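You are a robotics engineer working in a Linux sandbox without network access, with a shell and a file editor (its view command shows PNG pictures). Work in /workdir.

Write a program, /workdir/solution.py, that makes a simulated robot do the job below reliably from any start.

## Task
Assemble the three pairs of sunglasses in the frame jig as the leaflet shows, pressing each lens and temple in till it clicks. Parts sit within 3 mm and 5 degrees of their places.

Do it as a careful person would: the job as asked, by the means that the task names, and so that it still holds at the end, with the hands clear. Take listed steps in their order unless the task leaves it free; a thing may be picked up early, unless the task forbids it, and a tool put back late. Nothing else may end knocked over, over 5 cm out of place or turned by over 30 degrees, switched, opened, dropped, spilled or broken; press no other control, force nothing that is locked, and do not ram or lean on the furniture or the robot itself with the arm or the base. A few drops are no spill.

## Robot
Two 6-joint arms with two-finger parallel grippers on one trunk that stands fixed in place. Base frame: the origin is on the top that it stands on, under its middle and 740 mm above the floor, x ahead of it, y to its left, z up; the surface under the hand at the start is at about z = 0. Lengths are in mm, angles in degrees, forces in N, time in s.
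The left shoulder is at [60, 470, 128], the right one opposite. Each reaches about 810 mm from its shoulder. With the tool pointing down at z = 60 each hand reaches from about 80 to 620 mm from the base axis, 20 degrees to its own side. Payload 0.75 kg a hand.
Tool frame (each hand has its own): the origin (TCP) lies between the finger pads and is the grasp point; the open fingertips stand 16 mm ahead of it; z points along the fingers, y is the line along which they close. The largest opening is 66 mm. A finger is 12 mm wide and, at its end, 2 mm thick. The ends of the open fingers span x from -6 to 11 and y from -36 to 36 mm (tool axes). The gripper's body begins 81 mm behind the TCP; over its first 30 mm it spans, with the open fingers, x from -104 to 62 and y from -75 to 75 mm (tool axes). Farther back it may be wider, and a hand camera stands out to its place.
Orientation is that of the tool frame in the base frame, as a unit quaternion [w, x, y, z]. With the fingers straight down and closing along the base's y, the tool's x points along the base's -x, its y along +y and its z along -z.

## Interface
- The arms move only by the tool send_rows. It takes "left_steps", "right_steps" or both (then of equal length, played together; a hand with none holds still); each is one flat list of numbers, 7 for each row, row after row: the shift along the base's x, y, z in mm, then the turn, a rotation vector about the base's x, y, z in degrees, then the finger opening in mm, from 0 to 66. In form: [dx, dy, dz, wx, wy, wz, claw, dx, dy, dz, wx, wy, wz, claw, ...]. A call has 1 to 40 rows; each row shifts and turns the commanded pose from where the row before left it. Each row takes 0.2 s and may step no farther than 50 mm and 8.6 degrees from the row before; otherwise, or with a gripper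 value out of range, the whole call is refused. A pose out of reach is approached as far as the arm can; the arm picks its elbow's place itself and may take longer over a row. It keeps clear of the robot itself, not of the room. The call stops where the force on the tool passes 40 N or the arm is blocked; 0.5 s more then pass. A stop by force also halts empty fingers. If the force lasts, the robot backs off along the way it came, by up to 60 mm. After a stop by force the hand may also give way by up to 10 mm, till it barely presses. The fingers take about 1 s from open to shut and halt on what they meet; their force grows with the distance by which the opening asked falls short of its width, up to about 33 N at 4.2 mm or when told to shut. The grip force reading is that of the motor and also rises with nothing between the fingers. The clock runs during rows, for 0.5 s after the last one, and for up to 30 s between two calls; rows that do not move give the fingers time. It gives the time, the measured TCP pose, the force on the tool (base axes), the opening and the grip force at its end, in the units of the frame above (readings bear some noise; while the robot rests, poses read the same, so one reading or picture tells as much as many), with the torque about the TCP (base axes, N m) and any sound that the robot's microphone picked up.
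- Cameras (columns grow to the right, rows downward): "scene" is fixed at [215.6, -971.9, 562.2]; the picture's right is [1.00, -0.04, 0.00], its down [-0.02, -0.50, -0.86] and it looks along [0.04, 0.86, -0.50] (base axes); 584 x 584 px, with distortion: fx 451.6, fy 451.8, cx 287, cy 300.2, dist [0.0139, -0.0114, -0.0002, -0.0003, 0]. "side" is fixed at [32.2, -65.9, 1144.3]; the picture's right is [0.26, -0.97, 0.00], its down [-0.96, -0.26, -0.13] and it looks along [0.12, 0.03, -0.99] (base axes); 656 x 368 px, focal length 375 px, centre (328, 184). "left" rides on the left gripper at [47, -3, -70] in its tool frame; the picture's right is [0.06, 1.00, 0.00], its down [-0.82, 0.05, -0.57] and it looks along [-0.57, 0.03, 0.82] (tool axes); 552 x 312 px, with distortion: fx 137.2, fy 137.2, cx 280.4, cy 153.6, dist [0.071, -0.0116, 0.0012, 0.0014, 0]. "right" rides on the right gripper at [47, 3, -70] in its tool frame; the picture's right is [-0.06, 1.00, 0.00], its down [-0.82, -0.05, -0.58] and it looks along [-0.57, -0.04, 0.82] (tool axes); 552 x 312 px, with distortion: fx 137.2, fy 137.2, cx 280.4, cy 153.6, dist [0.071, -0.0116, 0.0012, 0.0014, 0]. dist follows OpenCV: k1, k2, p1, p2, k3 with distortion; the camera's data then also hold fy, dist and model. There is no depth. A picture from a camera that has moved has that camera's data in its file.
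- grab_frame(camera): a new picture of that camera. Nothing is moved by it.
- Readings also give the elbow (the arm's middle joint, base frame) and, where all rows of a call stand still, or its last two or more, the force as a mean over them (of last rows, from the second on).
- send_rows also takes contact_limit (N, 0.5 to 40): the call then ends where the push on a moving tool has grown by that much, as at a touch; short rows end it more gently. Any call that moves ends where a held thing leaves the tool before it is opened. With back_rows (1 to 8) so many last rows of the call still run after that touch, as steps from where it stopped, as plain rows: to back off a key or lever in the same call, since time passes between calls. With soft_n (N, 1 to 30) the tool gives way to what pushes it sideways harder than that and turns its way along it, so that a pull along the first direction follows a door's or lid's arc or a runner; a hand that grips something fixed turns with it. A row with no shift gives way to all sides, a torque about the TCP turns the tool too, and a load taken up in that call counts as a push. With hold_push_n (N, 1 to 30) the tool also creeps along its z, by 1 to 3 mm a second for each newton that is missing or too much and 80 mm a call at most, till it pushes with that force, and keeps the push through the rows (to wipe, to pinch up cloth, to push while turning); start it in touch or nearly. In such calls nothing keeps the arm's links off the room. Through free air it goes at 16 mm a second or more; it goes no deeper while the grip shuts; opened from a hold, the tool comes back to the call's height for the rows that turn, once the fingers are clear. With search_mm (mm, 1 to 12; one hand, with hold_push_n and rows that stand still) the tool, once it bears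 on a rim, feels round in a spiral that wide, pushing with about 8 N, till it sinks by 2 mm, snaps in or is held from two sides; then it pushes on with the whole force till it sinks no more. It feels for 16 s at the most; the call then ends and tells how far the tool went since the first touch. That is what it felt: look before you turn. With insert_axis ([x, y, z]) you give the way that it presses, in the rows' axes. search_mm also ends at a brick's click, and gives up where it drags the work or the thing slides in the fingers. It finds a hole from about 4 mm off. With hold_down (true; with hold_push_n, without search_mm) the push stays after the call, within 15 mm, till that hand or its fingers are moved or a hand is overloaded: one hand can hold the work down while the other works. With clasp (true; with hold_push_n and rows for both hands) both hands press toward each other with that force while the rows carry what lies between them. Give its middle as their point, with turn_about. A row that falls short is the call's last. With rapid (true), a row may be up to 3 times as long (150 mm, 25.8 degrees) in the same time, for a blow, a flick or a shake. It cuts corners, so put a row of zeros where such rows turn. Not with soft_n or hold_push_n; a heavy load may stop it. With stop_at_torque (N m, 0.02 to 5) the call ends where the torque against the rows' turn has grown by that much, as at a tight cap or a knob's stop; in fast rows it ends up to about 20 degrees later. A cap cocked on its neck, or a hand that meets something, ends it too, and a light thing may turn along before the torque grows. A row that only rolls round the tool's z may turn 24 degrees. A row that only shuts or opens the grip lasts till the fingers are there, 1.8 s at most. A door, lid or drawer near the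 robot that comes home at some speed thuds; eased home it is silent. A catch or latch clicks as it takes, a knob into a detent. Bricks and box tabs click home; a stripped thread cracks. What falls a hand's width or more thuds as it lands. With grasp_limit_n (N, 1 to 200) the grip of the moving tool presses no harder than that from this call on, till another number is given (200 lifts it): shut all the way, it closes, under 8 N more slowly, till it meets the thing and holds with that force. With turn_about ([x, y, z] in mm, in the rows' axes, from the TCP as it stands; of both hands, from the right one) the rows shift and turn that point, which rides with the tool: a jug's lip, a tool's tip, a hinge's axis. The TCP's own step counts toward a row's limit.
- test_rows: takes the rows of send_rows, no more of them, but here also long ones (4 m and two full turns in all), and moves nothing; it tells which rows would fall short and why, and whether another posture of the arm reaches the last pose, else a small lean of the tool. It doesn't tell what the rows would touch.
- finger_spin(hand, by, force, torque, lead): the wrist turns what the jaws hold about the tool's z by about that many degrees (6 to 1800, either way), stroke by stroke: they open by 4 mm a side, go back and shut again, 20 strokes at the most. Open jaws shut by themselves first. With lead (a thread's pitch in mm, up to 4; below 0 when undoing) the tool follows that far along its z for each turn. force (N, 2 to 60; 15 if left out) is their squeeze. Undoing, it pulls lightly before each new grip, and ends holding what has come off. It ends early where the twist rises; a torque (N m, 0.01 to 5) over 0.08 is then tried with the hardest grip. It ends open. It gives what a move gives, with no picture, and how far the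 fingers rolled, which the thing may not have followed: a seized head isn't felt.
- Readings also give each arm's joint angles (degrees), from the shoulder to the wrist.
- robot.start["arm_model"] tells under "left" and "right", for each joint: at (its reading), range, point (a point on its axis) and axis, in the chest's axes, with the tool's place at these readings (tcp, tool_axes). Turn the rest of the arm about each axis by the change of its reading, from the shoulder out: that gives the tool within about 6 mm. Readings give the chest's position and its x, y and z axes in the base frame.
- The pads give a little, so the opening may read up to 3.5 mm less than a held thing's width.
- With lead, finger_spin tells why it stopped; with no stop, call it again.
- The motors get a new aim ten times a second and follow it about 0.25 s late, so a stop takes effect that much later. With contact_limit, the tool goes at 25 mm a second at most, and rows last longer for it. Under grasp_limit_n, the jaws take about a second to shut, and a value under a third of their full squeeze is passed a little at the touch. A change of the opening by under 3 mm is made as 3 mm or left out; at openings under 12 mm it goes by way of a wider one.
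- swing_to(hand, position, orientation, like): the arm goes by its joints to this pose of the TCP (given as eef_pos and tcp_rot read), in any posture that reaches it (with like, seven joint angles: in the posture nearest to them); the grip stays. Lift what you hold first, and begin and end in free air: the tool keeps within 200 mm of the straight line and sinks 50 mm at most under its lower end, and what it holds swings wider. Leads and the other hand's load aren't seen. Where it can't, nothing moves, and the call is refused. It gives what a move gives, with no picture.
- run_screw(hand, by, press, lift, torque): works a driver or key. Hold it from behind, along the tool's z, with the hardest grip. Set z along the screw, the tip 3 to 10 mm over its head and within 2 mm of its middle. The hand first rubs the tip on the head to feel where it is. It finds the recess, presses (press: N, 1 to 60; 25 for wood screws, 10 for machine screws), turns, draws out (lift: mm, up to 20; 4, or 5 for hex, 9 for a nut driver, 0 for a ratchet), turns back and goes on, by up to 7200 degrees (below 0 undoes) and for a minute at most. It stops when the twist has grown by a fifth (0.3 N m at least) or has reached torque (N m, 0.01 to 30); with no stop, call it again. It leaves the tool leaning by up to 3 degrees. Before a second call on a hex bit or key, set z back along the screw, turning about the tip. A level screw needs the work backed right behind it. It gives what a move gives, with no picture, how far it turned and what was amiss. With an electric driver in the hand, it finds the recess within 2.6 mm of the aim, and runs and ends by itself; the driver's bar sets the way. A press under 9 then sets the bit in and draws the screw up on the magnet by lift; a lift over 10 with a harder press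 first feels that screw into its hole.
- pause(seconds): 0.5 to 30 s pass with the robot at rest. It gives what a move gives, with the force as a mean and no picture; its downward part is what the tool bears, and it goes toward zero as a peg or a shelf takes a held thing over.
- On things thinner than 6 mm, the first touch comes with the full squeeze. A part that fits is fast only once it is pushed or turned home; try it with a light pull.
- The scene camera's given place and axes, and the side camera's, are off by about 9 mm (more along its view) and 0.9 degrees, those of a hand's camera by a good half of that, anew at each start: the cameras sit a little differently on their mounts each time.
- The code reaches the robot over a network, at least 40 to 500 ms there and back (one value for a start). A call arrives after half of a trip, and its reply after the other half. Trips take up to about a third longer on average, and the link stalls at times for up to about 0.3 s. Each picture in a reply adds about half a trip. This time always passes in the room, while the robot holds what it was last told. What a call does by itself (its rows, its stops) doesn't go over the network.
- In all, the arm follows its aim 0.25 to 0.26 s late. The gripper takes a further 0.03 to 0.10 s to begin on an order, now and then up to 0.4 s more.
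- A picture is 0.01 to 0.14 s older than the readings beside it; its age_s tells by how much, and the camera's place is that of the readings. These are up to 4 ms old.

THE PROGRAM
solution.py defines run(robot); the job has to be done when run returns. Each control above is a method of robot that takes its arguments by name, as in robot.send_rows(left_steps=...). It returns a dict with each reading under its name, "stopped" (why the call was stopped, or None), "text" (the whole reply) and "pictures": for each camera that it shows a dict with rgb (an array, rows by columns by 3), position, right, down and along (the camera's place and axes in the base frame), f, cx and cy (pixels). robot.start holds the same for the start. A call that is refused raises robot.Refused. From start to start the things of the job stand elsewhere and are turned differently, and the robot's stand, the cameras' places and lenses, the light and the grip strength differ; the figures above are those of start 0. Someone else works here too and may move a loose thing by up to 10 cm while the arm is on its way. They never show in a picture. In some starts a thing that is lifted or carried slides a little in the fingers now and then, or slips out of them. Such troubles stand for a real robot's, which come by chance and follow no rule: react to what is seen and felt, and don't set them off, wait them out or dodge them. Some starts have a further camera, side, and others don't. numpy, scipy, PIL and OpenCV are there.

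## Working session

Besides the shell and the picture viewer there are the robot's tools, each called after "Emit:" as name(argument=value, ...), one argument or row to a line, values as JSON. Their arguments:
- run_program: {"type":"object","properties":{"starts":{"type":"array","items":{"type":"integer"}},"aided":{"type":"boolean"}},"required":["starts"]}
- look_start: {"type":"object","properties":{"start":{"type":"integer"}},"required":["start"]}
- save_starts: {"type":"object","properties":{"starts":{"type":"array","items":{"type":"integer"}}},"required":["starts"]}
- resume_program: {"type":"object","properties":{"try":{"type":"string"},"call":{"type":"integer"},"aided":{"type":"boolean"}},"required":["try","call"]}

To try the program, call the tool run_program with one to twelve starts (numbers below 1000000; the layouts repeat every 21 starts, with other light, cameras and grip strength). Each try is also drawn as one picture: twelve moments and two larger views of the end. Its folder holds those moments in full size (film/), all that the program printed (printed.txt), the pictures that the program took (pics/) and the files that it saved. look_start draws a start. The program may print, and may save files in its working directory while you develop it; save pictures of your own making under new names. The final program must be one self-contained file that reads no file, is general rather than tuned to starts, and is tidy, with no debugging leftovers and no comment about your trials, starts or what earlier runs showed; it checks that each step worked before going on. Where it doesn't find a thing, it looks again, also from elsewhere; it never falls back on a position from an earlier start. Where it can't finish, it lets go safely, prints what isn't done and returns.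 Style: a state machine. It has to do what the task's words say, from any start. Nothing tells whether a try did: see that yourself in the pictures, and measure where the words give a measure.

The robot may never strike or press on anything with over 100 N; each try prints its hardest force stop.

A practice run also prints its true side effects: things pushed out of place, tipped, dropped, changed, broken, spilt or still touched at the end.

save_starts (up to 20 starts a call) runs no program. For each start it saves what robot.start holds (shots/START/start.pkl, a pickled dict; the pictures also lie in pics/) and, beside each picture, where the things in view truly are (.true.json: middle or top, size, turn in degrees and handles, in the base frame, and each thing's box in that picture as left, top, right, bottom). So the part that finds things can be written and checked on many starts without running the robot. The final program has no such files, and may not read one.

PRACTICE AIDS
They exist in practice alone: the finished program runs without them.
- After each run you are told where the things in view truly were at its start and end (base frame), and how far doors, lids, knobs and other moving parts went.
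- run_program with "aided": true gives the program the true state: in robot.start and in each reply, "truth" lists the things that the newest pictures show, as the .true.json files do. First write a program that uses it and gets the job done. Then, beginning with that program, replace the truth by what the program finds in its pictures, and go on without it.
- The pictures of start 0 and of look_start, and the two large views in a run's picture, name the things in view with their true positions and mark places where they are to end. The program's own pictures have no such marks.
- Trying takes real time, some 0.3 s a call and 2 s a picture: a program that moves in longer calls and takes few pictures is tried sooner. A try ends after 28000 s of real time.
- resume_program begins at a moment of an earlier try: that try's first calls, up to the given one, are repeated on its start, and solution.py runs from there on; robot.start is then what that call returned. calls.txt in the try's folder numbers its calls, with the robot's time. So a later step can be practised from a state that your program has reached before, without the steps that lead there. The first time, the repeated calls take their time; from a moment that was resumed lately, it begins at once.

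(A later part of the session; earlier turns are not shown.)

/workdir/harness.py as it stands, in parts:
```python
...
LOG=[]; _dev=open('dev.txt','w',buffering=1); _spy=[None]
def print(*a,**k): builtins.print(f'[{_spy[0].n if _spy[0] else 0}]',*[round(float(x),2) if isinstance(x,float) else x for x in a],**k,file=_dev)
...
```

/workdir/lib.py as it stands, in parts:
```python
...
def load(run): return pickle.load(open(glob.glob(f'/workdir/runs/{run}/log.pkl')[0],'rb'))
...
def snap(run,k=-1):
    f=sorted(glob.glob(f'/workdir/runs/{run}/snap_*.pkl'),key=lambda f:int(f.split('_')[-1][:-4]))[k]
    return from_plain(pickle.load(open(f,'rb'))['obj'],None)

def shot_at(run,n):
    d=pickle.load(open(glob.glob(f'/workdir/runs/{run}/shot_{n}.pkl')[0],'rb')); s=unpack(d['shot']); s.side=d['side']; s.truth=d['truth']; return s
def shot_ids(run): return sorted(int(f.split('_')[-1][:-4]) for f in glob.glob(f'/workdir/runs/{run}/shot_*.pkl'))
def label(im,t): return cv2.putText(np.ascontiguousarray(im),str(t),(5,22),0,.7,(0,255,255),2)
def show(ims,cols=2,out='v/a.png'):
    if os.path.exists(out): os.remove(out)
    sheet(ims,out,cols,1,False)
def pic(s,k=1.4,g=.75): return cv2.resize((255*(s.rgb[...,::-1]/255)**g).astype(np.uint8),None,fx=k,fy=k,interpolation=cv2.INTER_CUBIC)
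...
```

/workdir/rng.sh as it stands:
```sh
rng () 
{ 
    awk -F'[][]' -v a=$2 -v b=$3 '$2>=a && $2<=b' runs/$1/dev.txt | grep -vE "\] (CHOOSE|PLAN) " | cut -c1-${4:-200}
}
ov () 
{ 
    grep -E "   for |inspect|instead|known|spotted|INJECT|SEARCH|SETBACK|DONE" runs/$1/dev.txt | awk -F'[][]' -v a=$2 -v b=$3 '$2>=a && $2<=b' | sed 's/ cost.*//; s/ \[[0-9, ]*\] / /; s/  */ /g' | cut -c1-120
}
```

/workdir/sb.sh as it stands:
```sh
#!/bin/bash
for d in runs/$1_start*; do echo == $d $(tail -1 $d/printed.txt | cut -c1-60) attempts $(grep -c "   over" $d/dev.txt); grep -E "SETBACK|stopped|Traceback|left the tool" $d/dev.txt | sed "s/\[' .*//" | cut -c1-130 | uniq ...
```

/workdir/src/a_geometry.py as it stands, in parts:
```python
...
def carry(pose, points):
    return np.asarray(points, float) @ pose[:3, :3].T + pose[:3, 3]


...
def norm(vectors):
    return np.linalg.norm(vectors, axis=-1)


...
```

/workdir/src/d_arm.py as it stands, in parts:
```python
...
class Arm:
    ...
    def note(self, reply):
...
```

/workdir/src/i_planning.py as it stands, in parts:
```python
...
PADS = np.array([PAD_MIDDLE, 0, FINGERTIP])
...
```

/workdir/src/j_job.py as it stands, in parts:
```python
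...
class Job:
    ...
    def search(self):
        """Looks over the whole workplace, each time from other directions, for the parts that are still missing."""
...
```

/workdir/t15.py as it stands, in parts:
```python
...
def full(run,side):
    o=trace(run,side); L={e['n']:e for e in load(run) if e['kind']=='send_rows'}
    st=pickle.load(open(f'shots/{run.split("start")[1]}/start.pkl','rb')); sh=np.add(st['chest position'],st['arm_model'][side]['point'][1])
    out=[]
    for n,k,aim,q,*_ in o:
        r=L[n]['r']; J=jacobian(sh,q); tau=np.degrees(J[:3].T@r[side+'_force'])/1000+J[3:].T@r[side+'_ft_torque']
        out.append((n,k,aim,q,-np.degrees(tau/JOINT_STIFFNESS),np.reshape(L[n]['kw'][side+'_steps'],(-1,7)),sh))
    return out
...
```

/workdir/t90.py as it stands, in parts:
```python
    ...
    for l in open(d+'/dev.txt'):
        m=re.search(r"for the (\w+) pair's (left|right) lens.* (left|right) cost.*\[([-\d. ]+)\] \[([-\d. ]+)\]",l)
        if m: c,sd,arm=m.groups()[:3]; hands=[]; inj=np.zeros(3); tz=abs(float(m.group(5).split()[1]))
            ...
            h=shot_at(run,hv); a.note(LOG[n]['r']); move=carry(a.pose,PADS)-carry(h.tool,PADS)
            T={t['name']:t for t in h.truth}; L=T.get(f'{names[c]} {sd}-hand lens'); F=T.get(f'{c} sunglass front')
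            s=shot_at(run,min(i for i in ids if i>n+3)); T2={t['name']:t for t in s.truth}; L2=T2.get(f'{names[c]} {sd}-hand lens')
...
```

Emit:
run_program(
  starts=[111,112,113,114,115,116,117,118,119,120,121,122],
  aided=true,
)

```text
start 111: the program ran to its end; ended at 999 s after 532 calls; force stops 0; side effects: none; picture: runs/057_start111/film.png
truly, at the start (base frame, mm): black sunglass front middle [376.0, 14.0, 18.0], turned 58.0 degrees; brown sunglass front middle [363.0, 322.0, 23.0], turned 101.0 degrees; red sunglass front middle [202.0, 273.0, 6.0], turned 121.0 degrees; green left-hand lens middle [430.0, -143.0, 25.0], turned -90.0 degrees; green right-hand lens middle [430.0, -217.0, 25.0], turned -90.0 degrees; orange left-hand lens middle [278.0, -143.0, 25.0], turned -90.0 degrees; orange right-hand lens middle [278.0, -217.0, 25.0], turned -90.0 degrees; grey left-hand lens middle [354.0, -143.0, 25.0], turned -90.0 degrees; grey right-hand lens middle [354.0, -217.0, 25.0], turned -90.0 degrees; black left-hand plug-in temple middle [170.0, -191.0, 4.0], turned 175.0 degrees; black right-hand plug-in temple middle [454.0, -418.0, 3.0], turned -148.0 degrees; brown left-hand plug-in temple middle [282.0, -417.0, 5.0], turned 9.0 degrees; brown right-hand plug-in temple middle [520.0, -269.0, 2.0], turned 30.0 degrees; red left-hand plug-in temple middle [539.0, -265.0, 5.0], turned -29.0 degrees; red right-hand plug-in temple middle [205.0, -348.0, 5.0], turned 64.0 degrees; temple holder middle [375.0, -322.0, 17.0], turned -90.0 degrees
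truly, at the end (base frame, mm): black sunglass front middle [275.0, 20.0, 18.0], turned -90.0 degrees; brown sunglass front middle [355.0, 19.0, 18.0], turned -90.0 degrees; red sunglass front middle [435.0, 20.0, 18.0], turned -90.0 degrees; green left-hand lens middle [274.0, 55.0, 15.0], turned -90.0 degrees; green right-hand lens middle [275.0, -15.0, 15.0], turned -90.0 degrees; orange left-hand lens middle [354.0, 54.0, 15.0], turned -90.0 degrees; orange right-hand lens middle [354.0, -15.0, 15.0], turned -90.0 degrees; grey left-hand lens middle [434.0, 55.0, 15.0], turned -90.0 degrees; grey right-hand lens middle [434.0, -15.0, 15.0], turned -90.0 degrees; black left-hand plug-in temple middle [170.0, -191.0, 4.0], turned 175.0 degrees; black right-hand plug-in temple middle [454.0, -418.0, 3.0], turned -148.0 degrees; brown left-hand plug-in temple middle [282.0, -417.0, 5.0], turned 9.0 degrees; brown right-hand plug-in temple middle [520.0, -269.0, 2.0], turned 30.0 degrees; red left-hand plug-in temple middle [539.0, -265.0, 5.0], turned -30.0 degrees; red right-hand plug-in temple middle [205.0, -348.0, 5.0], turned 64.0 degrees; temple holder middle [375.0, -322.0, 17.0], turned -90.0 degrees
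filled 9 setbacks 0 t 998.5

start 112: the program ran to its end; ended at 937 s after 521 calls; force stops 0; side effects: none; picture: runs/057_start112/film.png
truly, at the start (base frame, mm): black sunglass front middle [320.0, 26.0, 18.0], turned 41.0 degrees; brown sunglass front middle [430.0, 201.0, 24.0], turned 114.0 degrees; red sunglass front middle [208.0, 217.0, 15.0], turned -30.0 degrees; green left-hand lens middle [419.0, -127.0, 25.0], turned -90.0 degrees; green right-hand lens middle [419.0, -201.0, 25.0], turned -90.0 degrees; orange left-hand lens middle [267.0, -127.0, 25.0], turned -90.0 degrees; orange right-hand lens middle [267.0, -201.0, 25.0], turned -90.0 degrees; grey left-hand lens middle [343.0, -127.0, 25.0], turned -90.0 degrees; grey right-hand lens middle [343.0, -201.0, 25.0], turned -90.0 degrees; black left-hand plug-in temple middle [515.0, -259.0, 4.0], turned 166.0 degrees; black right-hand plug-in temple middle [436.0, -417.0, 3.0], turned 38.0 degrees; brown left-hand plug-in temple middle [195.0, -76.0, 8.0], turned -58.0 degrees; brown right-hand plug-in temple middle [541.0, -322.0, 4.0], turned 177.0 degrees; red left-hand plug-in temple middle [212.0, -417.0, 4.0], turned -175.0 degrees; red right-hand plug-in temple middle [113.0, -227.0, 3.0], turned 2.0 degrees; sunglasses leaflet middle [598.0, 25.0, 133.0], turned -90.0 degrees
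truly, at the end (base frame, mm): black sunglass front middle [275.0, 19.0, 18.0], turned -90.0 degrees; brown sunglass front middle [355.0, 20.0, 18.0], turned -90.0 degrees; red sunglass front middle [435.0, 19.0, 18.0], turned -90.0 degrees; green left-hand lens middle [274.0, 54.0, 15.0], turned -91.0 degrees; green right-hand lens middle [274.0, -15.0, 15.0], turned -90.0 degrees; orange left-hand lens middle [354.0, 54.0, 15.0], turned -90.0 degrees; orange right-hand lens middle [354.0, -15.0, 15.0], turned -90.0 degrees; grey left-hand lens middle [434.0, 54.0, 15.0], turned -90.0 degrees; grey right-hand lens middle [434.0, -15.0, 15.0], turned -90.0 degrees; black left-hand plug-in temple middle [515.0, -259.0, 4.0], turned 166.0 degrees; black right-hand plug-in temple middle [436.0, -417.0, 3.0], turned 38.0 degrees; brown left-hand plug-in temple middle [195.0, -76.0, 8.0], turned -56.0 degrees; brown right-hand plug-in temple middle [541.0, -322.0, 4.0], turned 177.0 degrees; red left-hand plug-in temple middle [212.0, -417.0, 4.0], turned -175.0 degrees; red right-hand plug-in temple middle [113.0, -227.0, 3.0], turned 2.0 degrees; temple holder middle [375.0, -322.0, 17.0], turned -90.0 degrees
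filled 9 setbacks 0 t 937.2

start 113: the program ran to its end; ended at 802 s after 497 calls; force stops 0; side effects: none; picture: runs/057_start113/film.png
truly, at the start (base frame, mm): black sunglass front middle [202.0, 19.0, 13.0], turned 75.0 degrees; brown sunglass front middle [371.0, 183.0, 12.0], turned 176.0 degrees; red sunglass front middle [397.0, 66.0, 22.0], turned -172.0 degrees; green left-hand lens middle [386.0, -135.0, 25.0], turned -92.0 degrees; green right-hand lens middle [384.0, -209.0, 25.0], turned -92.0 degrees; orange left-hand lens middle [234.0, -131.0, 25.0], turned -92.0 degrees; orange right-hand lens middle [232.0, -204.0, 25.0], turned -92.0 degrees; grey left-hand lens middle [310.0, -133.0, 25.0], turned -92.0 degrees; grey right-hand lens middle [308.0, -207.0, 25.0], turned -92.0 degrees; black left-hand plug-in temple middle [492.0, -336.0, 6.0], turned 115.0 degrees; black right-hand plug-in temple middle [494.0, -269.0, 3.0], turned -15.0 degrees; brown left-hand plug-in temple middle [392.0, -422.0, 4.0], turned -105.0 degrees; brown right-hand plug-in temple middle [366.0, -308.0, 38.0], turned 53.0 degrees; red left-hand plug-in temple middle [199.0, -368.0, 4.0], turned 27.0 degrees; red right-hand plug-in temple middle [456.0, -367.0, 2.0], turned 159.0 degrees; lens rest middle [309.0, -170.0, 12.0], turned -92.0 degrees
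truly, at the end (base frame, mm): black sunglass front middle [275.0, 19.0, 18.0], turned -90.0 degrees; brown sunglass front middle [355.0, 20.0, 18.0], turned -90.0 degrees; red sunglass front middle [435.0, 19.0, 18.0], turned -90.0 degrees; green left-hand lens middle [274.0, 54.0, 15.0], turned -91.0 degrees; green right-hand lens middle [274.0, -15.0, 15.0], turned -90.0 degrees; orange left-hand lens middle [354.0, 54.0, 15.0], turned -90.0 degrees; orange right-hand lens middle [354.0, -15.0, 15.0], turned -90.0 degrees; grey left-hand lens middle [434.0, 54.0, 15.0], turned -90.0 degrees; grey right-hand lens middle [434.0, -15.0, 15.0], turned -90.0 degrees; black left-hand plug-in temple middle [492.0, -336.0, 6.0], turned 115.0 degrees; black right-hand plug-in temple middle [494.0, -269.0, 3.0], turned -15.0 degrees; brown left-hand plug-in temple middle [392.0, -422.0, 4.0], turned -105.0 degrees; brown right-hand plug-in temple middle [366.0, -308.0, 38.0], turned 53.0 degrees; red left-hand plug-in temple middle [199.0, -368.0, 4.0], turned 27.0 degrees; red right-hand plug-in temple middle [456.0, -367.0, 2.0], turned 159.0 degrees; temple holder middle [375.0, -322.0, 17.0], turned -90.0 degrees
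filled 9 setbacks 0 t 802.5

start 114: the program ran to its end; ended at 994 s after 512 calls; force stops 0; side effects: none; picture: runs/057_start114/film.png
truly, at the start (base frame, mm): black sunglass front middle [345.0, 27.0, 18.0], turned -28.0 degrees; brown sunglass front middle [415.0, 268.0, 24.0], turned -101.0 degrees; red sunglass front middle [312.0, 332.0, 24.0], turned -168.0 degrees; green left-hand lens middle [430.0, -143.0, 25.0], turned -90.0 degrees; green right-hand lens middle [430.0, -217.0, 25.0], turned -90.0 degrees; orange left-hand lens middle [278.0, -143.0, 25.0], turned -90.0 degrees; orange right-hand lens middle [278.0, -217.0, 25.0], turned -90.0 degrees; grey left-hand lens middle [354.0, -143.0, 25.0], turned -90.0 degrees; grey right-hand lens middle [354.0, -217.0, 25.0], turned -90.0 degrees; black left-hand plug-in temple middle [568.0, -283.0, 4.0], turned -167.0 degrees; black right-hand plug-in temple middle [512.0, -176.0, 3.0], turned 151.0 degrees; brown left-hand plug-in temple middle [481.0, -72.0, 4.0], turned 144.0 degrees; brown right-hand plug-in temple middle [166.0, -153.0, 3.0], turned 28.0 degrees; red left-hand plug-in temple middle [257.0, -421.0, 4.0], turned -152.0 degrees; red right-hand plug-in temple middle [192.0, -295.0, 3.0], turned 82.0 degrees; temple holder middle [375.0, -322.0, 17.0], turned -90.0 degrees
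truly, at the end (base frame, mm): black sunglass front middle [276.0, 20.0, 18.0], turned -90.0 degrees; brown sunglass front middle [355.0, 19.0, 18.0], turned -90.0 degrees; red sunglass front middle [435.0, 20.0, 18.0], turned -90.0 degrees; green left-hand lens middle [275.0, 55.0, 15.0], turned -90.0 degrees; green right-hand lens middle [275.0, -15.0, 15.0], turned -90.0 degrees; orange left-hand lens middle [354.0, 54.0, 15.0], turned -90.0 degrees; orange right-hand lens middle [354.0, -15.0, 15.0], turned -89.0 degrees; grey left-hand lens middle [434.0, 55.0, 15.0], turned -90.0 degrees; grey right-hand lens middle [434.0, -15.0, 15.0], turned -90.0 degrees; black left-hand plug-in temple middle [568.0, -283.0, 4.0], turned -167.0 degrees; black right-hand plug-in temple middle [512.0, -176.0, 3.0], turned 151.0 degrees; brown left-hand plug-in temple middle [481.0, -72.0, 4.0], turned 144.0 degrees; brown right-hand plug-in temple middle [166.0, -153.0, 3.0], turned 28.0 degrees; red left-hand plug-in temple middle [257.0, -421.0, 4.0], turned -152.0 degrees; red right-hand plug-in temple middle [192.0, -295.0, 3.0], turned 82.0 degrees; temple holder middle [375.0, -322.0, 17.0], turned -90.0 degrees
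filled 9 setbacks 0 t 994.1

start 115: the program ran to its end; ended at 882 s after 524 calls; force stops 0; side effects: none; picture: runs/057_start115/film.png
truly, at the start (base frame, mm): black sunglass front middle [283.0, 62.0, 22.0], turned -21.0 degrees; brown sunglass front middle [157.0, 255.0, 15.0], turned -87.0 degrees; red sunglass front middle [254.0, 345.0, 20.0], turned -82.0 degrees; green left-hand lens middle [383.0, -147.0, 25.0], turned -92.0 degrees; green right-hand lens middle [381.0, -221.0, 25.0], turned -92.0 degrees; orange left-hand lens middle [232.0, -143.0, 25.0], turned -92.0 degrees; orange right-hand lens middle [229.0, -216.0, 25.0], turned -92.0 degrees; grey left-hand lens middle [307.0, -145.0, 25.0], turned -92.0 degrees; grey right-hand lens middle [305.0, -218.0, 25.0], turned -92.0 degrees; black left-hand plug-in temple middle [103.0, -279.0, 4.0], turned 178.0 degrees; black right-hand plug-in temple middle [602.0, -292.0, 3.0], turned 10.0 degrees; brown left-hand plug-in temple middle [403.0, -86.0, 10.0], turned 101.0 degrees; brown right-hand plug-in temple middle [499.0, -410.0, 3.0], turned 43.0 degrees; red left-hand plug-in temple middle [304.0, -431.0, 4.0], turned -138.0 degrees; red right-hand plug-in temple middle [319.0, -348.0, 4.0], turned -87.0 degrees; lens rest middle [307.0, -182.0, 12.0], turned -92.0 degrees
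truly, at the end (base frame, mm): black sunglass front middle [275.0, 19.0, 18.0], turned -90.0 degrees; brown sunglass front middle [355.0, 19.0, 18.0], turned -90.0 degrees; red sunglass front middle [435.0, 19.0, 18.0], turned -90.0 degrees; green left-hand lens middle [274.0, 54.0, 15.0], turned -91.0 degrees; green right-hand lens middle [274.0, -15.0, 15.0], turned -90.0 degrees; orange left-hand lens middle [354.0, 54.0, 15.0], turned -90.0 degrees; orange right-hand lens middle [354.0, -15.0, 15.0], turned -90.0 degrees; grey left-hand lens middle [434.0, 54.0, 15.0], turned -91.0 degrees; grey right-hand lens middle [434.0, -15.0, 15.0], turned -89.0 degrees; black left-hand plug-in temple middle [103.0, -279.0, 4.0], turned 178.0 degrees; black right-hand plug-in temple middle [602.0, -292.0, 3.0], turned 10.0 degrees; brown left-hand plug-in temple middle [403.0, -86.0, 10.0], turned 101.0 degrees; brown right-hand plug-in temple middle [499.0, -410.0, 3.0], turned 43.0 degrees; red left-hand plug-in temple middle [304.0, -431.0, 4.0], turned -138.0 degrees; red right-hand plug-in temple middle [319.0, -348.0, 4.0], turned -87.0 degrees; new felt wheel middle [305.0, 540.0, 10.0], turned -90.0 degrees
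filled 9 setbacks 0 t 882.0

start 116: the program ran to its end; ended at 956 s after 549 calls; force stops 0; side effects: none; picture: runs/057_start116/film.png
truly, at the start (base frame, mm): black sunglass front middle [134.0, 172.0, 6.0], turned -56.0 degrees; brown sunglass front middle [363.0, 168.0, 18.0], turned -159.0 degrees; red sunglass front middle [358.0, 62.0, 18.0], turned 170.0 degrees; green left-hand lens middle [430.0, -143.0, 25.0], turned -90.0 degrees; green right-hand lens middle [430.0, -217.0, 25.0], turned -90.0 degrees; orange left-hand lens middle [278.0, -143.0, 25.0], turned -90.0 degrees; orange right-hand lens middle [278.0, -217.0, 25.0], turned -90.0 degrees; grey left-hand lens middle [354.0, -143.0, 25.0], turned -90.0 degrees; grey right-hand lens middle [354.0, -217.0, 25.0], turned -90.0 degrees; black left-hand plug-in temple middle [426.0, -393.0, 4.0], turned -100.0 degrees; black right-hand plug-in temple middle [513.0, -407.0, 4.0], turned -129.0 degrees; brown left-hand plug-in temple middle [141.0, -112.0, 4.0], turned -28.0 degrees; brown right-hand plug-in temple middle [142.0, -268.0, 3.0], turned -58.0 degrees; red left-hand plug-in temple middle [326.0, -456.0, 4.0], turned 79.0 degrees; red right-hand plug-in temple middle [486.0, -301.0, 7.0], turned -2.0 degrees; lens rest middle [355.0, -180.0, 12.0], turned -90.0 degrees
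truly, at the end (base frame, mm): black sunglass front middle [276.0, 21.0, 18.0], turned -90.0 degrees; brown sunglass front middle [355.0, 20.0, 18.0], turned -90.0 degrees; red sunglass front middle [435.0, 19.0, 18.0], turned -90.0 degrees; green left-hand lens middle [275.0, 55.0, 15.0], turned -90.0 degrees; green right-hand lens middle [275.0, -14.0, 15.0], turned -90.0 degrees; orange left-hand lens middle [354.0, 55.0, 15.0], turned -90.0 degrees; orange right-hand lens middle [354.0, -15.0, 15.0], turned -91.0 degrees; grey left-hand lens middle [434.0, 54.0, 15.0], turned -90.0 degrees; grey right-hand lens middle [434.0, -15.0, 15.0], turned -90.0 degrees; black left-hand plug-in temple middle [426.0, -393.0, 4.0], turned -100.0 degrees; black right-hand plug-in temple middle [513.0, -407.0, 4.0], turned -129.0 degrees; brown left-hand plug-in temple middle [141.0, -112.0, 4.0], turned -28.0 degrees; brown right-hand plug-in temple middle [142.0, -268.0, 3.0], turned -58.0 degrees; red left-hand plug-in temple middle [326.0, -456.0, 4.0], turned 79.0 degrees; red right-hand plug-in temple middle [486.0, -301.0, 7.0], turned -2.0 degrees; temple holder middle [375.0, -322.0, 17.0], turned -90.0 degrees
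filled 9 setbacks 0 t 955.8

start 117: the program ran to its end; ended at 1018 s after 616 calls; force stops 0; side effects: none; picture: runs/057_start117/film.png
truly, at the start (base frame, mm): black sunglass front middle [336.0, 223.0, 12.0], turned -175.0 degrees; brown sunglass front middle [459.0, -67.0, 18.0], turned 54.0 degrees; red sunglass front middle [339.0, -4.0, 22.0], turned -79.0 degrees; green left-hand lens middle [430.0, -243.0, 25.0], turned -90.0 degrees; green right-hand lens middle [430.0, -317.0, 25.0], turned -90.0 degrees; orange left-hand lens middle [278.0, -243.0, 25.0], turned -90.0 degrees; orange right-hand lens middle [278.0, -317.0, 25.0], turned -90.0 degrees; grey left-hand lens middle [354.0, -243.0, 25.0], turned -90.0 degrees; grey right-hand lens middle [354.0, -317.0, 25.0], turned -90.0 degrees; black left-hand plug-in temple middle [393.0, -531.0, 4.0], turned -143.0 degrees; black right-hand plug-in temple middle [559.0, -460.0, 3.0], turned -67.0 degrees; brown left-hand plug-in temple middle [247.0, -463.0, 4.0], turned 144.0 degrees; brown right-hand plug-in temple middle [530.0, -334.0, 5.0], turned -61.0 degrees; red left-hand plug-in temple middle [229.0, -161.0, 14.0], turned 89.0 degrees; red right-hand plug-in temple middle [248.0, -382.0, 8.0], turned 118.0 degrees; temple holder middle [375.0, -422.0, 17.0], turned -90.0 degrees
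truly, at the end (base frame, mm): black sunglass front middle [276.0, -80.0, 18.0], turned -90.0 degrees; brown sunglass front middle [355.0, -80.0, 18.0], turned -90.0 degrees; red sunglass front middle [435.0, -81.0, 18.0], turned -90.0 degrees; green left-hand lens middle [275.0, -45.0, 15.0], turned -90.0 degrees; green right-hand lens middle [275.0, -114.0, 15.0], turned -89.0 degrees; orange left-hand lens middle [354.0, -45.0, 15.0], turned -90.0 degrees; orange right-hand lens middle [355.0, -115.0, 15.0], turned -90.0 degrees; grey left-hand lens middle [434.0, -46.0, 15.0], turned -90.0 degrees; grey right-hand lens middle [434.0, -115.0, 15.0], turned -90.0 degrees; black left-hand plug-in temple middle [393.0, -531.0, 4.0], turned -143.0 degrees; black right-hand plug-in temple middle [559.0, -460.0, 3.0], turned -67.0 degrees; brown left-hand plug-in temple middle [247.0, -463.0, 4.0], turned 144.0 degrees; brown right-hand plug-in temple middle [530.0, -334.0, 5.0], turned -61.0 degrees; red left-hand plug-in temple middle [179.0, -235.0, 3.0], turned -143.0 degrees; red right-hand plug-in temple middle [248.0, -382.0, 8.0], turned 118.0 degrees; new felt wheel middle [305.0, 440.0, 10.0], turned -90.0 degrees
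filled 9 setbacks 0 t 1017.7

start 118: the program ran to its end; ended at 979 s after 546 calls; force stops 1, the hardest at 40 N; side effects: none; picture: runs/057_start118/film.png
truly, at the start (base frame, mm): black sunglass front middle [475.0, 343.0, 17.0], turned 21.0 degrees; brown sunglass front middle [350.0, 21.0, 18.0], turned 17.0 degrees; red sunglass front middle [261.0, 323.0, 23.0], turned -65.0 degrees; green left-hand lens middle [411.0, -132.0, 25.0], turned -90.0 degrees; green right-hand lens middle [411.0, -206.0, 25.0], turned -90.0 degrees; orange left-hand lens middle [259.0, -132.0, 25.0], turned -90.0 degrees; orange right-hand lens middle [259.0, -205.0, 25.0], turned -90.0 degrees; grey left-hand lens middle [335.0, -132.0, 25.0], turned -90.0 degrees; grey right-hand lens middle [335.0, -206.0, 25.0], turned -90.0 degrees; black left-hand plug-in temple middle [494.0, 22.0, 11.0], turned 15.0 degrees; black right-hand plug-in temple middle [536.0, -304.0, 3.0], turned -149.0 degrees; brown left-hand plug-in temple middle [536.0, -380.0, 6.0], turned 42.0 degrees; brown right-hand plug-in temple middle [517.0, -145.0, 3.0], turned 151.0 degrees; red left-hand plug-in temple middle [372.0, -409.0, 4.0], turned 32.0 degrees; red right-hand plug-in temple middle [309.0, -412.0, 3.0], turned 42.0 degrees; lens rest middle [336.0, -169.0, 12.0], turned -90.0 degrees
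truly, at the end (base frame, mm): black sunglass front middle [275.0, 19.0, 18.0], turned -90.0 degrees; brown sunglass front middle [356.0, 20.0, 18.0], turned -90.0 degrees; red sunglass front middle [436.0, 20.0, 18.0], turned -90.0 degrees; green left-hand lens middle [274.0, 54.0, 15.0], turned -89.0 degrees; green right-hand lens middle [274.0, -15.0, 15.0], turned -90.0 degrees; orange left-hand lens middle [355.0, 55.0, 15.0], turned -90.0 degrees; orange right-hand lens middle [355.0, -15.0, 15.0], turned -90.0 degrees; grey left-hand lens middle [435.0, 55.0, 15.0], turned -90.0 degrees; grey right-hand lens middle [435.0, -14.0, 15.0], turned -90.0 degrees; black left-hand plug-in temple middle [494.0, 22.0, 11.0], turned 15.0 degrees; black right-hand plug-in temple middle [536.0, -304.0, 3.0], turned -149.0 degrees; brown left-hand plug-in temple middle [536.0, -380.0, 6.0], turned 42.0 degrees; brown right-hand plug-in temple middle [517.0, -145.0, 3.0], turned 151.0 degrees; red left-hand plug-in temple middle [372.0, -409.0, 4.0], turned 32.0 degrees; red right-hand plug-in temple middle [309.0, -412.0, 3.0], turned 42.0 degrees; temple holder middle [325.0, -328.0, 17.0], turned -98.0 degrees
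filled 9 setbacks 0 t 978.6

start 119: the program ran to its end; ended at 860 s after 513 calls; force stops 0; side effects: none; picture: runs/057_start119/film.png
truly, at the start (base frame, mm): black sunglass front middle [204.0, 132.0, 6.0], turned 92.0 degrees; brown sunglass front middle [384.0, 298.0, 24.0], turned -97.0 degrees; red sunglass front middle [340.0, 86.0, 23.0], turned -141.0 degrees; green left-hand lens middle [441.0, -142.0, 25.0], turned -91.0 degrees; green right-hand lens middle [440.0, -215.0, 25.0], turned -91.0 degrees; orange left-hand lens middle [289.0, -140.0, 25.0], turned -91.0 degrees; orange right-hand lens middle [288.0, -213.0, 25.0], turned -91.0 degrees; grey left-hand lens middle [365.0, -141.0, 25.0], turned -91.0 degrees; grey right-hand lens middle [364.0, -214.0, 25.0], turned -91.0 degrees; black left-hand plug-in temple middle [523.0, -372.0, 4.0], turned 98.0 degrees; black right-hand plug-in temple middle [233.0, -359.0, 3.0], turned -19.0 degrees; brown left-hand plug-in temple middle [161.0, -258.0, 4.0], turned 82.0 degrees; brown right-hand plug-in temple middle [149.0, -110.0, 3.0], turned 64.0 degrees; red left-hand plug-in temple middle [511.0, -216.0, 6.0], turned 42.0 degrees; red right-hand plug-in temple middle [335.0, -393.0, 3.0], turned 77.0 degrees; temple holder middle [375.0, -322.0, 17.0], turned -90.0 degrees
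truly, at the end (base frame, mm): black sunglass front middle [275.0, 20.0, 18.0], turned -90.0 degrees; brown sunglass front middle [355.0, 19.0, 18.0], turned -90.0 degrees; red sunglass front middle [435.0, 19.0, 18.0], turned -90.0 degrees; green left-hand lens middle [274.0, 55.0, 15.0], turned -91.0 degrees; green right-hand lens middle [274.0, -14.0, 15.0], turned -90.0 degrees; orange left-hand lens middle [354.0, 54.0, 15.0], turned -90.0 degrees; orange right-hand lens middle [354.0, -15.0, 15.0], turned -90.0 degrees; grey left-hand lens middle [434.0, 54.0, 15.0], turned -91.0 degrees; grey right-hand lens middle [434.0, -15.0, 15.0], turned -90.0 degrees; black left-hand plug-in temple middle [523.0, -372.0, 4.0], turned 98.0 degrees; black right-hand plug-in temple middle [233.0, -359.0, 3.0], turned -19.0 degrees; brown left-hand plug-in temple middle [161.0, -258.0, 4.0], turned 82.0 degrees; brown right-hand plug-in temple middle [149.0, -110.0, 3.0], turned 64.0 degrees; red left-hand plug-in temple middle [511.0, -216.0, 6.0], turned 42.0 degrees; red right-hand plug-in temple middle [335.0, -393.0, 3.0], turned 77.0 degrees; new felt wheel middle [305.0, 540.0, 10.0], turned -90.0 degrees
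filled 9 setbacks 1 t 859.9

start 120: the program ran to its end; ended at 1282 s after 727 calls; force stops 1, the hardest at 40 N; side effects: none; picture: runs/057_start120/film.png
truly, at the start (base frame, mm): black sunglass front middle [334.0, -17.0, 18.0], turned -97.0 degrees; brown sunglass front middle [332.0, 335.0, 19.0], turned 139.0 degrees; red sunglass front middle [157.0, 144.0, 10.0], turned -150.0 degrees; green left-hand lens middle [430.0, -143.0, 25.0], turned -90.0 degrees; green right-hand lens middle [430.0, -217.0, 25.0], turned -90.0 degrees; orange left-hand lens middle [278.0, -143.0, 25.0], turned -90.0 degrees; orange right-hand lens middle [278.0, -217.0, 25.0], turned -90.0 degrees; grey left-hand lens middle [354.0, -143.0, 25.0], turned -90.0 degrees; grey right-hand lens middle [354.0, -217.0, 25.0], turned -90.0 degrees; black left-hand plug-in temple middle [140.0, -217.0, 4.0], turned -158.0 degrees; black right-hand plug-in temple middle [383.0, -302.0, 38.0], turned 9.0 degrees; brown left-hand plug-in temple middle [531.0, -286.0, 4.0], turned -61.0 degrees; brown right-hand plug-in temple middle [462.0, -460.0, 3.0], turned 100.0 degrees; red left-hand plug-in temple middle [203.0, -41.0, 4.0], turned -48.0 degrees; red right-hand plug-in temple middle [507.0, -415.0, 3.0], turned 66.0 degrees; cotton mop middle [415.0, 490.0, 9.0], turned -90.0 degrees
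truly, at the end (base frame, mm): black sunglass front middle [275.0, 20.0, 18.0], turned -90.0 degrees; brown sunglass front middle [355.0, 20.0, 18.0], turned -90.0 degrees; red sunglass front middle [435.0, 21.0, 18.0], turned -90.0 degrees; green left-hand lens middle [274.0, 55.0, 15.0], turned -90.0 degrees; green right-hand lens middle [275.0, -14.0, 15.0], turned -90.0 degrees; orange left-hand lens middle [354.0, 55.0, 15.0], turned -90.0 degrees; orange right-hand lens middle [354.0, -15.0, 15.0], turned -89.0 degrees; grey left-hand lens middle [434.0, 55.0, 15.0], turned -90.0 degrees; grey right-hand lens middle [434.0, -14.0, 15.0], turned -90.0 degrees; black left-hand plug-in temple middle [140.0, -217.0, 4.0], turned -158.0 degrees; black right-hand plug-in temple middle [383.0, -302.0, 38.0], turned 9.0 degrees; brown left-hand plug-in temple middle [531.0, -286.0, 4.0], turned -61.0 degrees; brown right-hand plug-in temple middle [462.0, -460.0, 3.0], turned 100.0 degrees; red left-hand plug-in temple middle [203.0, -41.0, 4.0], turned -48.0 degrees; red right-hand plug-in temple middle [507.0, -415.0, 3.0], turned 66.0 degrees; temple holder middle [375.0, -322.0, 17.0], turned -90.0 degrees
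filled 9 setbacks 2 t 1281.4

start 121: the program ran to its end; ended at 788 s after 502 calls; force stops 0; side effects: none; picture: runs/057_start121/film.png
truly, at the start (base frame, mm): black sunglass front middle [314.0, -20.0, 18.0], turned 50.0 degrees; brown sunglass front middle [335.0, 213.0, 22.0], turned -54.0 degrees; red sunglass front middle [224.0, 322.0, 15.0], turned -154.0 degrees; green left-hand lens middle [436.0, -146.0, 25.0], turned -92.0 degrees; green right-hand lens middle [434.0, -220.0, 25.0], turned -92.0 degrees; orange left-hand lens middle [284.0, -142.0, 25.0], turned -92.0 degrees; orange right-hand lens middle [282.0, -215.0, 25.0], turned -92.0 degrees; grey left-hand lens middle [360.0, -144.0, 25.0], turned -92.0 degrees; grey right-hand lens middle [358.0, -217.0, 25.0], turned -92.0 degrees; black left-hand plug-in temple middle [173.0, -347.0, 4.0], turned -132.0 degrees; black right-hand plug-in temple middle [165.0, -224.0, 3.0], turned 149.0 degrees; brown left-hand plug-in temple middle [139.0, -132.0, 4.0], turned -93.0 degrees; brown right-hand plug-in temple middle [298.0, -435.0, 3.0], turned 3.0 degrees; red left-hand plug-in temple middle [555.0, -256.0, 4.0], turned -49.0 degrees; red right-hand plug-in temple middle [212.0, -406.0, 3.0], turned 10.0 degrees; cotton mop middle [415.0, 490.0, 9.0], turned -90.0 degrees
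truly, at the end (base frame, mm): black sunglass front middle [275.0, 20.0, 18.0], turned -90.0 degrees; brown sunglass front middle [355.0, 20.0, 18.0], turned -90.0 degrees; red sunglass front middle [435.0, 20.0, 18.0], turned -90.0 degrees; green left-hand lens middle [275.0, 55.0, 15.0], turned -90.0 degrees; green right-hand lens middle [274.0, -15.0, 15.0], turned -90.0 degrees; orange left-hand lens middle [354.0, 55.0, 15.0], turned -91.0 degrees; orange right-hand lens middle [354.0, -14.0, 15.0], turned -90.0 degrees; grey left-hand lens middle [434.0, 54.0, 15.0], turned -90.0 degrees; grey right-hand lens middle [434.0, -15.0, 15.0], turned -90.0 degrees; black left-hand plug-in temple middle [173.0, -347.0, 4.0], turned -132.0 degrees; black right-hand plug-in temple middle [165.0, -224.0, 3.0], turned 149.0 degrees; brown left-hand plug-in temple middle [139.0, -132.0, 4.0], turned -93.0 degrees; brown right-hand plug-in temple middle [298.0, -435.0, 3.0], turned 3.0 degrees; red left-hand plug-in temple middle [555.0, -256.0, 4.0], turned -49.0 degrees; red right-hand plug-in temple middle [212.0, -406.0, 3.0], turned 10.0 degrees; temple holder middle [375.0, -322.0, 17.0], turned -90.0 degrees
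filled 9 setbacks 1 t 788.0

start 122: the program ran to its end; ended at 787 s after 475 calls; force stops 0; side effects: none; picture: runs/057_start122/film.png
truly, at the start (base frame, mm): black sunglass front middle [270.0, 288.0, 24.0], turned -14.0 degrees; brown sunglass front middle [266.0, 81.0, 24.0], turned 78.0 degrees; red sunglass front middle [448.0, 34.0, 18.0], turned 136.0 degrees; green left-hand lens middle [430.0, -143.0, 25.0], turned -90.0 degrees; green right-hand lens middle [430.0, -217.0, 25.0], turned -90.0 degrees; orange left-hand lens middle [278.0, -143.0, 25.0], turned -90.0 degrees; orange right-hand lens middle [278.0, -217.0, 25.0], turned -90.0 degrees; grey left-hand lens middle [354.0, -143.0, 25.0], turned -90.0 degrees; grey right-hand lens middle [354.0, -217.0, 25.0], turned -90.0 degrees; black left-hand plug-in temple middle [566.0, -265.0, 4.0], turned -139.0 degrees; black right-hand plug-in temple middle [270.0, -449.0, 3.0], turned 65.0 degrees; brown left-hand plug-in temple middle [86.0, -171.0, 4.0], turned -170.0 degrees; brown right-hand plug-in temple middle [210.0, -101.0, 3.0], turned -6.0 degrees; red left-hand plug-in temple middle [572.0, -381.0, 4.0], turned 129.0 degrees; red right-hand plug-in temple middle [503.0, -431.0, 3.0], turned -86.0 degrees; temple holder middle [375.0, -322.0, 17.0], turned -90.0 degrees
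truly, at the end (base frame, mm): black sunglass front middle [276.0, 20.0, 18.0], turned -90.0 degrees; brown sunglass front middle [355.0, 20.0, 18.0], turned -90.0 degrees; red sunglass front middle [435.0, 20.0, 18.0], turned -90.0 degrees; green left-hand lens middle [275.0, 54.0, 15.0], turned -90.0 degrees; green right-hand lens middle [275.0, -15.0, 15.0], turned -90.0 degrees; orange left-hand lens middle [354.0, 55.0, 15.0], turned -90.0 degrees; orange right-hand lens middle [354.0, -15.0, 15.0], turned -89.0 degrees; grey left-hand lens middle [434.0, 55.0, 15.0], turned -90.0 degrees; grey right-hand lens middle [434.0, -15.0, 15.0], turned -90.0 degrees; black left-hand plug-in temple middle [566.0, -265.0, 4.0], turned -139.0 degrees; black right-hand plug-in temple middle [270.0, -449.0, 3.0], turned 65.0 degrees; brown left-hand plug-in temple middle [86.0, -171.0, 4.0], turned -170.0 degrees; brown right-hand plug-in temple middle [210.0, -101.0, 3.0], turned -6.0 degrees; red left-hand plug-in temple middle [572.0, -381.0, 4.0], turned 129.0 degrees; red right-hand plug-in temple middle [503.0, -431.0, 3.0], turned -86.0 degrees; temple holder middle [375.0, -322.0, 17.0], turned -90.0 degrees
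filled 9 setbacks 0 t 787.1
```

```bash
cd /workdir; ./sb.sh 057 | grep -v "^==.*setbacks 0" | cut -c1-130; cat > t92.py <<'E'
from lib import *
import sys,re
names={'red':'grey','brown':'orange','black':'green'}; rows=[]
for d in sorted(g for a in sys.argv[1:] for g in glob.glob('runs/'+a)):
    run=d.split('/')[1]; LOG={e['n']:e for e in load(run)}; ids=shot_ids(run); job=snap(run); c=None
    for l in open(d+'/dev.txt'):
        m=re.search(r"for the (\w+) pair's (left|right) lens.* (left|right) cost",l)
        if m: c,sd,arm=m.groups()
        if '   laid' in l:
            n=int(l[1:l.index(']')]); V=np.array(re.findall(r'\[([-\d. ]+)\]',l)[-1].split(),float); a=job.room.arms[arm=='right']; P=[]
            for k in (n,n+3,n+5): a.note(LOG[k]['r']); P.append(carry(a.pose,PADS))
            offs=[]
            for i in [i for i in ids if i>n][:3]:
                T={t['name']:t for t in shot_at(run,i).truth}; L=T.get(f'{names[c]} {sd}-hand lens'); F=T.get(f'{c} sunglass front')
                offs.append(np.r_[np.subtract(L['centre'],F['centre'])-[-.6,34.6*(1 if sd=='left' else -1),0],L['yaw']-F['yaw'],L['tilt']] if L and F else np.full(5,np.nan))
            rows.append(dict(run=run,n=n,c=c,sd=sd,laid=V,tips=float(l.split()[-1]),P=np.array(P)-P[0],offs=np.array(offs)))
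O=np.array([r['offs'] for r in rows]); mv=np.array([norm(r['P'][2,:2]) for r in rows])
print(len(rows),'tips',np.percentile([r['tips'] for r in rows],[2,10,50,90,98]),'move',np.percentile(mv,[50,90,100]))
print(np.nanmean(O,0)); print(np.nanstd(O,0))
for r,m in zip(rows,mv):
    if r['offs'][2,4]>2 or m>1.5 or r['offs'][1,4]>2: print(r['run'][9:],r['n'],r['c'],r['sd'],'laid',r['laid'][:3].round(1),r['tips'],'mv',r['P'][2].round(1),*r['offs'].round(0))
E
python t92.py '057_*'
```

```text
1 [452]    >> t=843.2 heard: snap|stopped in row 3 (right hand): the force on the tool passed its limit at 40 N (the readings are 
== runs/057_start119 filled 9 setbacks 1 t 859.9 attempts 0
1 [234]    >> t=454.0 stopped in row 5 (left hand): the held thing left the tool; the commanded pose is now the measured one
1 [234] SETBACK the left arm was stopped on its way 
1 [513] Setbacks on the way: the left arm was stopped on its way.
== runs/057_start120 filled 9 setbacks 2 t 1281.4 attempts 0
1 [461]    >> t=827.4 stopped in row 3 (right hand): the force on the tool passed its limit at 40 N (the readings are from after t
1 [464] SETBACK a lens does not click 
1 [554] SETBACK the left arm cannot be steered finely enough 
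== runs/057_start121 filled 9 setbacks 1 t 788.0 attempts 0
1 [166] SETBACK a front is no longer where it was 
73 tips [1.08 1.39 2.15 2.78 3.6 ] move [0.61 1.31 2.8 ]
[[-0.44  0.16  4.03  0.29  1.14]
 [-0.35  0.17 -0.99 -0.15  0.07]
 [-0.36  0.17 -0.99 -0.15  0.07]]
[[0.69 0.94 1.86 1.47 1.17]
 [0.4  0.54 0.12 0.68 0.58]
 [0.39 0.54 0.12 0.68 0.58]]
112 426 red right laid [0.2 0.2 3.4] 3.06 mv [1.5 2.2 4.9] [1. 2. 7. 0. 0.] [-0. -0. -1.  0.  0.] [-0. -0. -1.  0.  0.]
114 495 black right laid [-0.  -0.1  5.8] 2.35 mv [ 1.6 -0.9  0.2] [1. 1. 4. 0. 4.] [-0. -0. -1. -1.  0.] [-0. -0. -1. -1.  0.]
115 354 black left laid [-0.1 -0.8  3.2] 2.62 mv [1.3 2.5 2.4] [-0.  0.  6.  2.  0.] [-0.  0. -1. -1.  0.] [-0.  0. -1. -1.  0.]
116 450 red right laid [0.  0.2 3.9] 2.2 mv [0.9 1.4 3.5] [ 1. -0.  7. -1.  1.] [-0.  1. -1.  0.  0.] [-0.  1. -1.  0.  0.]
116 533 black right laid [-0.6 -0.4  3.9] 2.03 mv [-0.6  1.5  0.4] [-0. -0.  3. -1.  1.] [-0. -0. -1.  0.  0.] [-0. -0. -1.  0.  0.]
120 433 red right laid [-0.4  0.   2.6] 1.18 mv [0.1 0.2 0.7] [-1.  3.  3. -2.  2.] [-0.  3.  0.  2.  5.] [-0.  3.  0.  2.  5.]
```

```bash
cd /workdir && . ./rng.sh; rng 057_start120 410 440 150; python t90.py '057_*' | cut -c1-170; cat > t85.py <<'E'
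from lib import *
ims=[]
run='057_start120'; ids=[i for i in shot_ids(run) if 410<i<=440]; print(ids)
for n in ids:
    s=shot_at(run,n); im=pic(s,3); h,w=im.shape[:2]
    T={t['name']:t for t in s.truth}; print(n,[(k,T[k]['centre'],T[k]['yaw'],T[k]['tilt']) for k in T if k in('grey right-hand lens','red sunglass front')],carry(s.tool,PADS))
    ims.append(label(im[h//2-330:h//2+170,w//2-230:w//2+230],f'{run} {n}'))
show(ims[:4],4)
E
python t85.py
```

```text
[416]    sunk [ 0.95  0.76 -0.24]
[416]    down [-0.95 -0.76  0.24] 18.05
[417]    shut 34.9
[419]    in hand 419 0.99 0.99 41 34.9 [ 0.04 -0.04 -0.2  -0.36  0.1   0.41]
[419] LAY_IN t 763.8 cpu 59.29
[421]    in hand 421 0.0 0.0 0 34.7 [ 0. -0. -0.  0. -0.  0.]
[421]    front 421 0.9 99 [-0.7  -1.02  0.85  0.22 -0.06  0.  ]
[422]    descend [-0.71  1.87  1.12] [ 0.36 -0.07 -0.09] 0.73
[424]    descend [-2.36  0.72 -0.89] [-0.11  0.13  0.26] 0.86
[426]    descend [-0.69  1.35  0.36] [ 0.08  0.08 -0.03] 1.17
[428]    descend [ 0.04  0.49 -0.22] [-0.2  -0.08 -0.11] 1.14
[433]    sunk [ 0.35 -0.05  0.93]
[433]    laid [-0.35  0.05  2.6   0.07  0.28 -0.07] 1.18
[439] PRESS t 792.9 cpu 59.61
('left', 0.0) 2 [ 0.37  0.92 -1.34] [0.44 0.07 0.08]
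('left', 0.2) 12 [-0.37  0.23 -0.63] [0.48 0.33 0.63]
('left', 0.4) 11 [-0.4   0.41 -0.57] [0.51 0.62 0.59]
('left', 0.6) 11 [-0.26  0.29 -1.13] [0.22 1.47 0.61]
('right', 0.0) 25 [-0.32  0.22 -1.04] [0.45 0.62 1.11]
('right', 0.2) 5 [-0.74 -0.36 -1.87] [0.52 0.4  1.02]
('right', 0.4) 7 [-0.42  0.25 -1.02] [0.32 1.26 0.37]
057 112 426 red right 0.21 err [-0.6 -0.  -2.7] laid [0.2 0.2 3.4] off [-0.4  0.6 -1. ] 0 | 0 0.0  [-0.24  0.06  0.27
057 114 495 black right 0.0 err [-0.3  1.  -2.6] laid [-0.  -0.1  5.8] off [-0.4 -0.4 -1. ] 0 | 4 1.0  [-0.45  0.34  0.03
057 115 320 brown left 0.41 err [-1.2  1.7 -0.1] laid [-0.3  0.2  3.3] off [-0.4 -0.6 -1. ] 0 | 1 2.0  [-0.35  0.32 -0.09
057 115 409 red right 0.21 err [-1.3 -0.  -3.1] laid [0.4 0.3 2.2] off [-0.4  0.6 -1. ] 0 | 0 -3.0  [ 0.03 -0.25  0.35
057 118 302 red left 0.56 err [-0.4 -4.1 -1.6] laid [0.  0.1 3.8] off [-0.4 -1.6 -1. ] 0 | 1 1.0  [-0.07  0.1   0.42
057 120 433 red right 0.41 err [-0.8  3.2 -0.6] laid [-0.4  0.   2.6] off [-0.4  3.6  0. ] 5 | 2 -2.0  [-0.95 -0.76  0.24
057 121 485 black right 0.0 err [-0.2  1.8 -3.4] laid [-0.3 -0.2  4.6] off [-1.4 -0.4 -1. ] 0 | 5 -1.0  [0.39 0.27 0.44
057 122 457 black right 0.0 err [-1.   0.7 -3.4] laid [ 0.  -0.   4.1] off [ 0.6  0.6 -1. ] 0 | 3 -1.0  [0.62 0.6  0.32
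[419, 421, 435, 437, 440]
419 [('red sunglass front', [435.0, 19.0, 18.0], -90.0, 0), ('grey right-hand lens', [353.0, -218.0, 56.0], -91.0, 0)] [  -2.67 -234.34   56.29]
421 [('red sunglass front', [435.0, 19.0, 18.0], -90.0, 0), ('grey right-hand lens', [433.0, -11.0, 45.0], -92.0, 2)] [ 76.49 -31.03  45.88]
435 [('red sunglass front', [435.0, 19.0, 18.0], -90.0, 0), ('grey right-hand lens', [433.0, -13.0, 21.0], -92.0, 2)] [ 76.52 -32.59  21.65]
437 [('red sunglass front', [435.0, 20.0, 18.0], -90.0, 0), ('grey right-hand lens', [434.0, -12.0, 18.0], -88.0, 5)] [ 76.71 -32.41  22.25]
440 [('red sunglass front', [435.0, 20.0, 18.0], -90.0, 0), ('grey right-hand lens', [434.0, -12.0, 18.0], -88.0, 5)] [ 77.66 -31.86  51.29]
```

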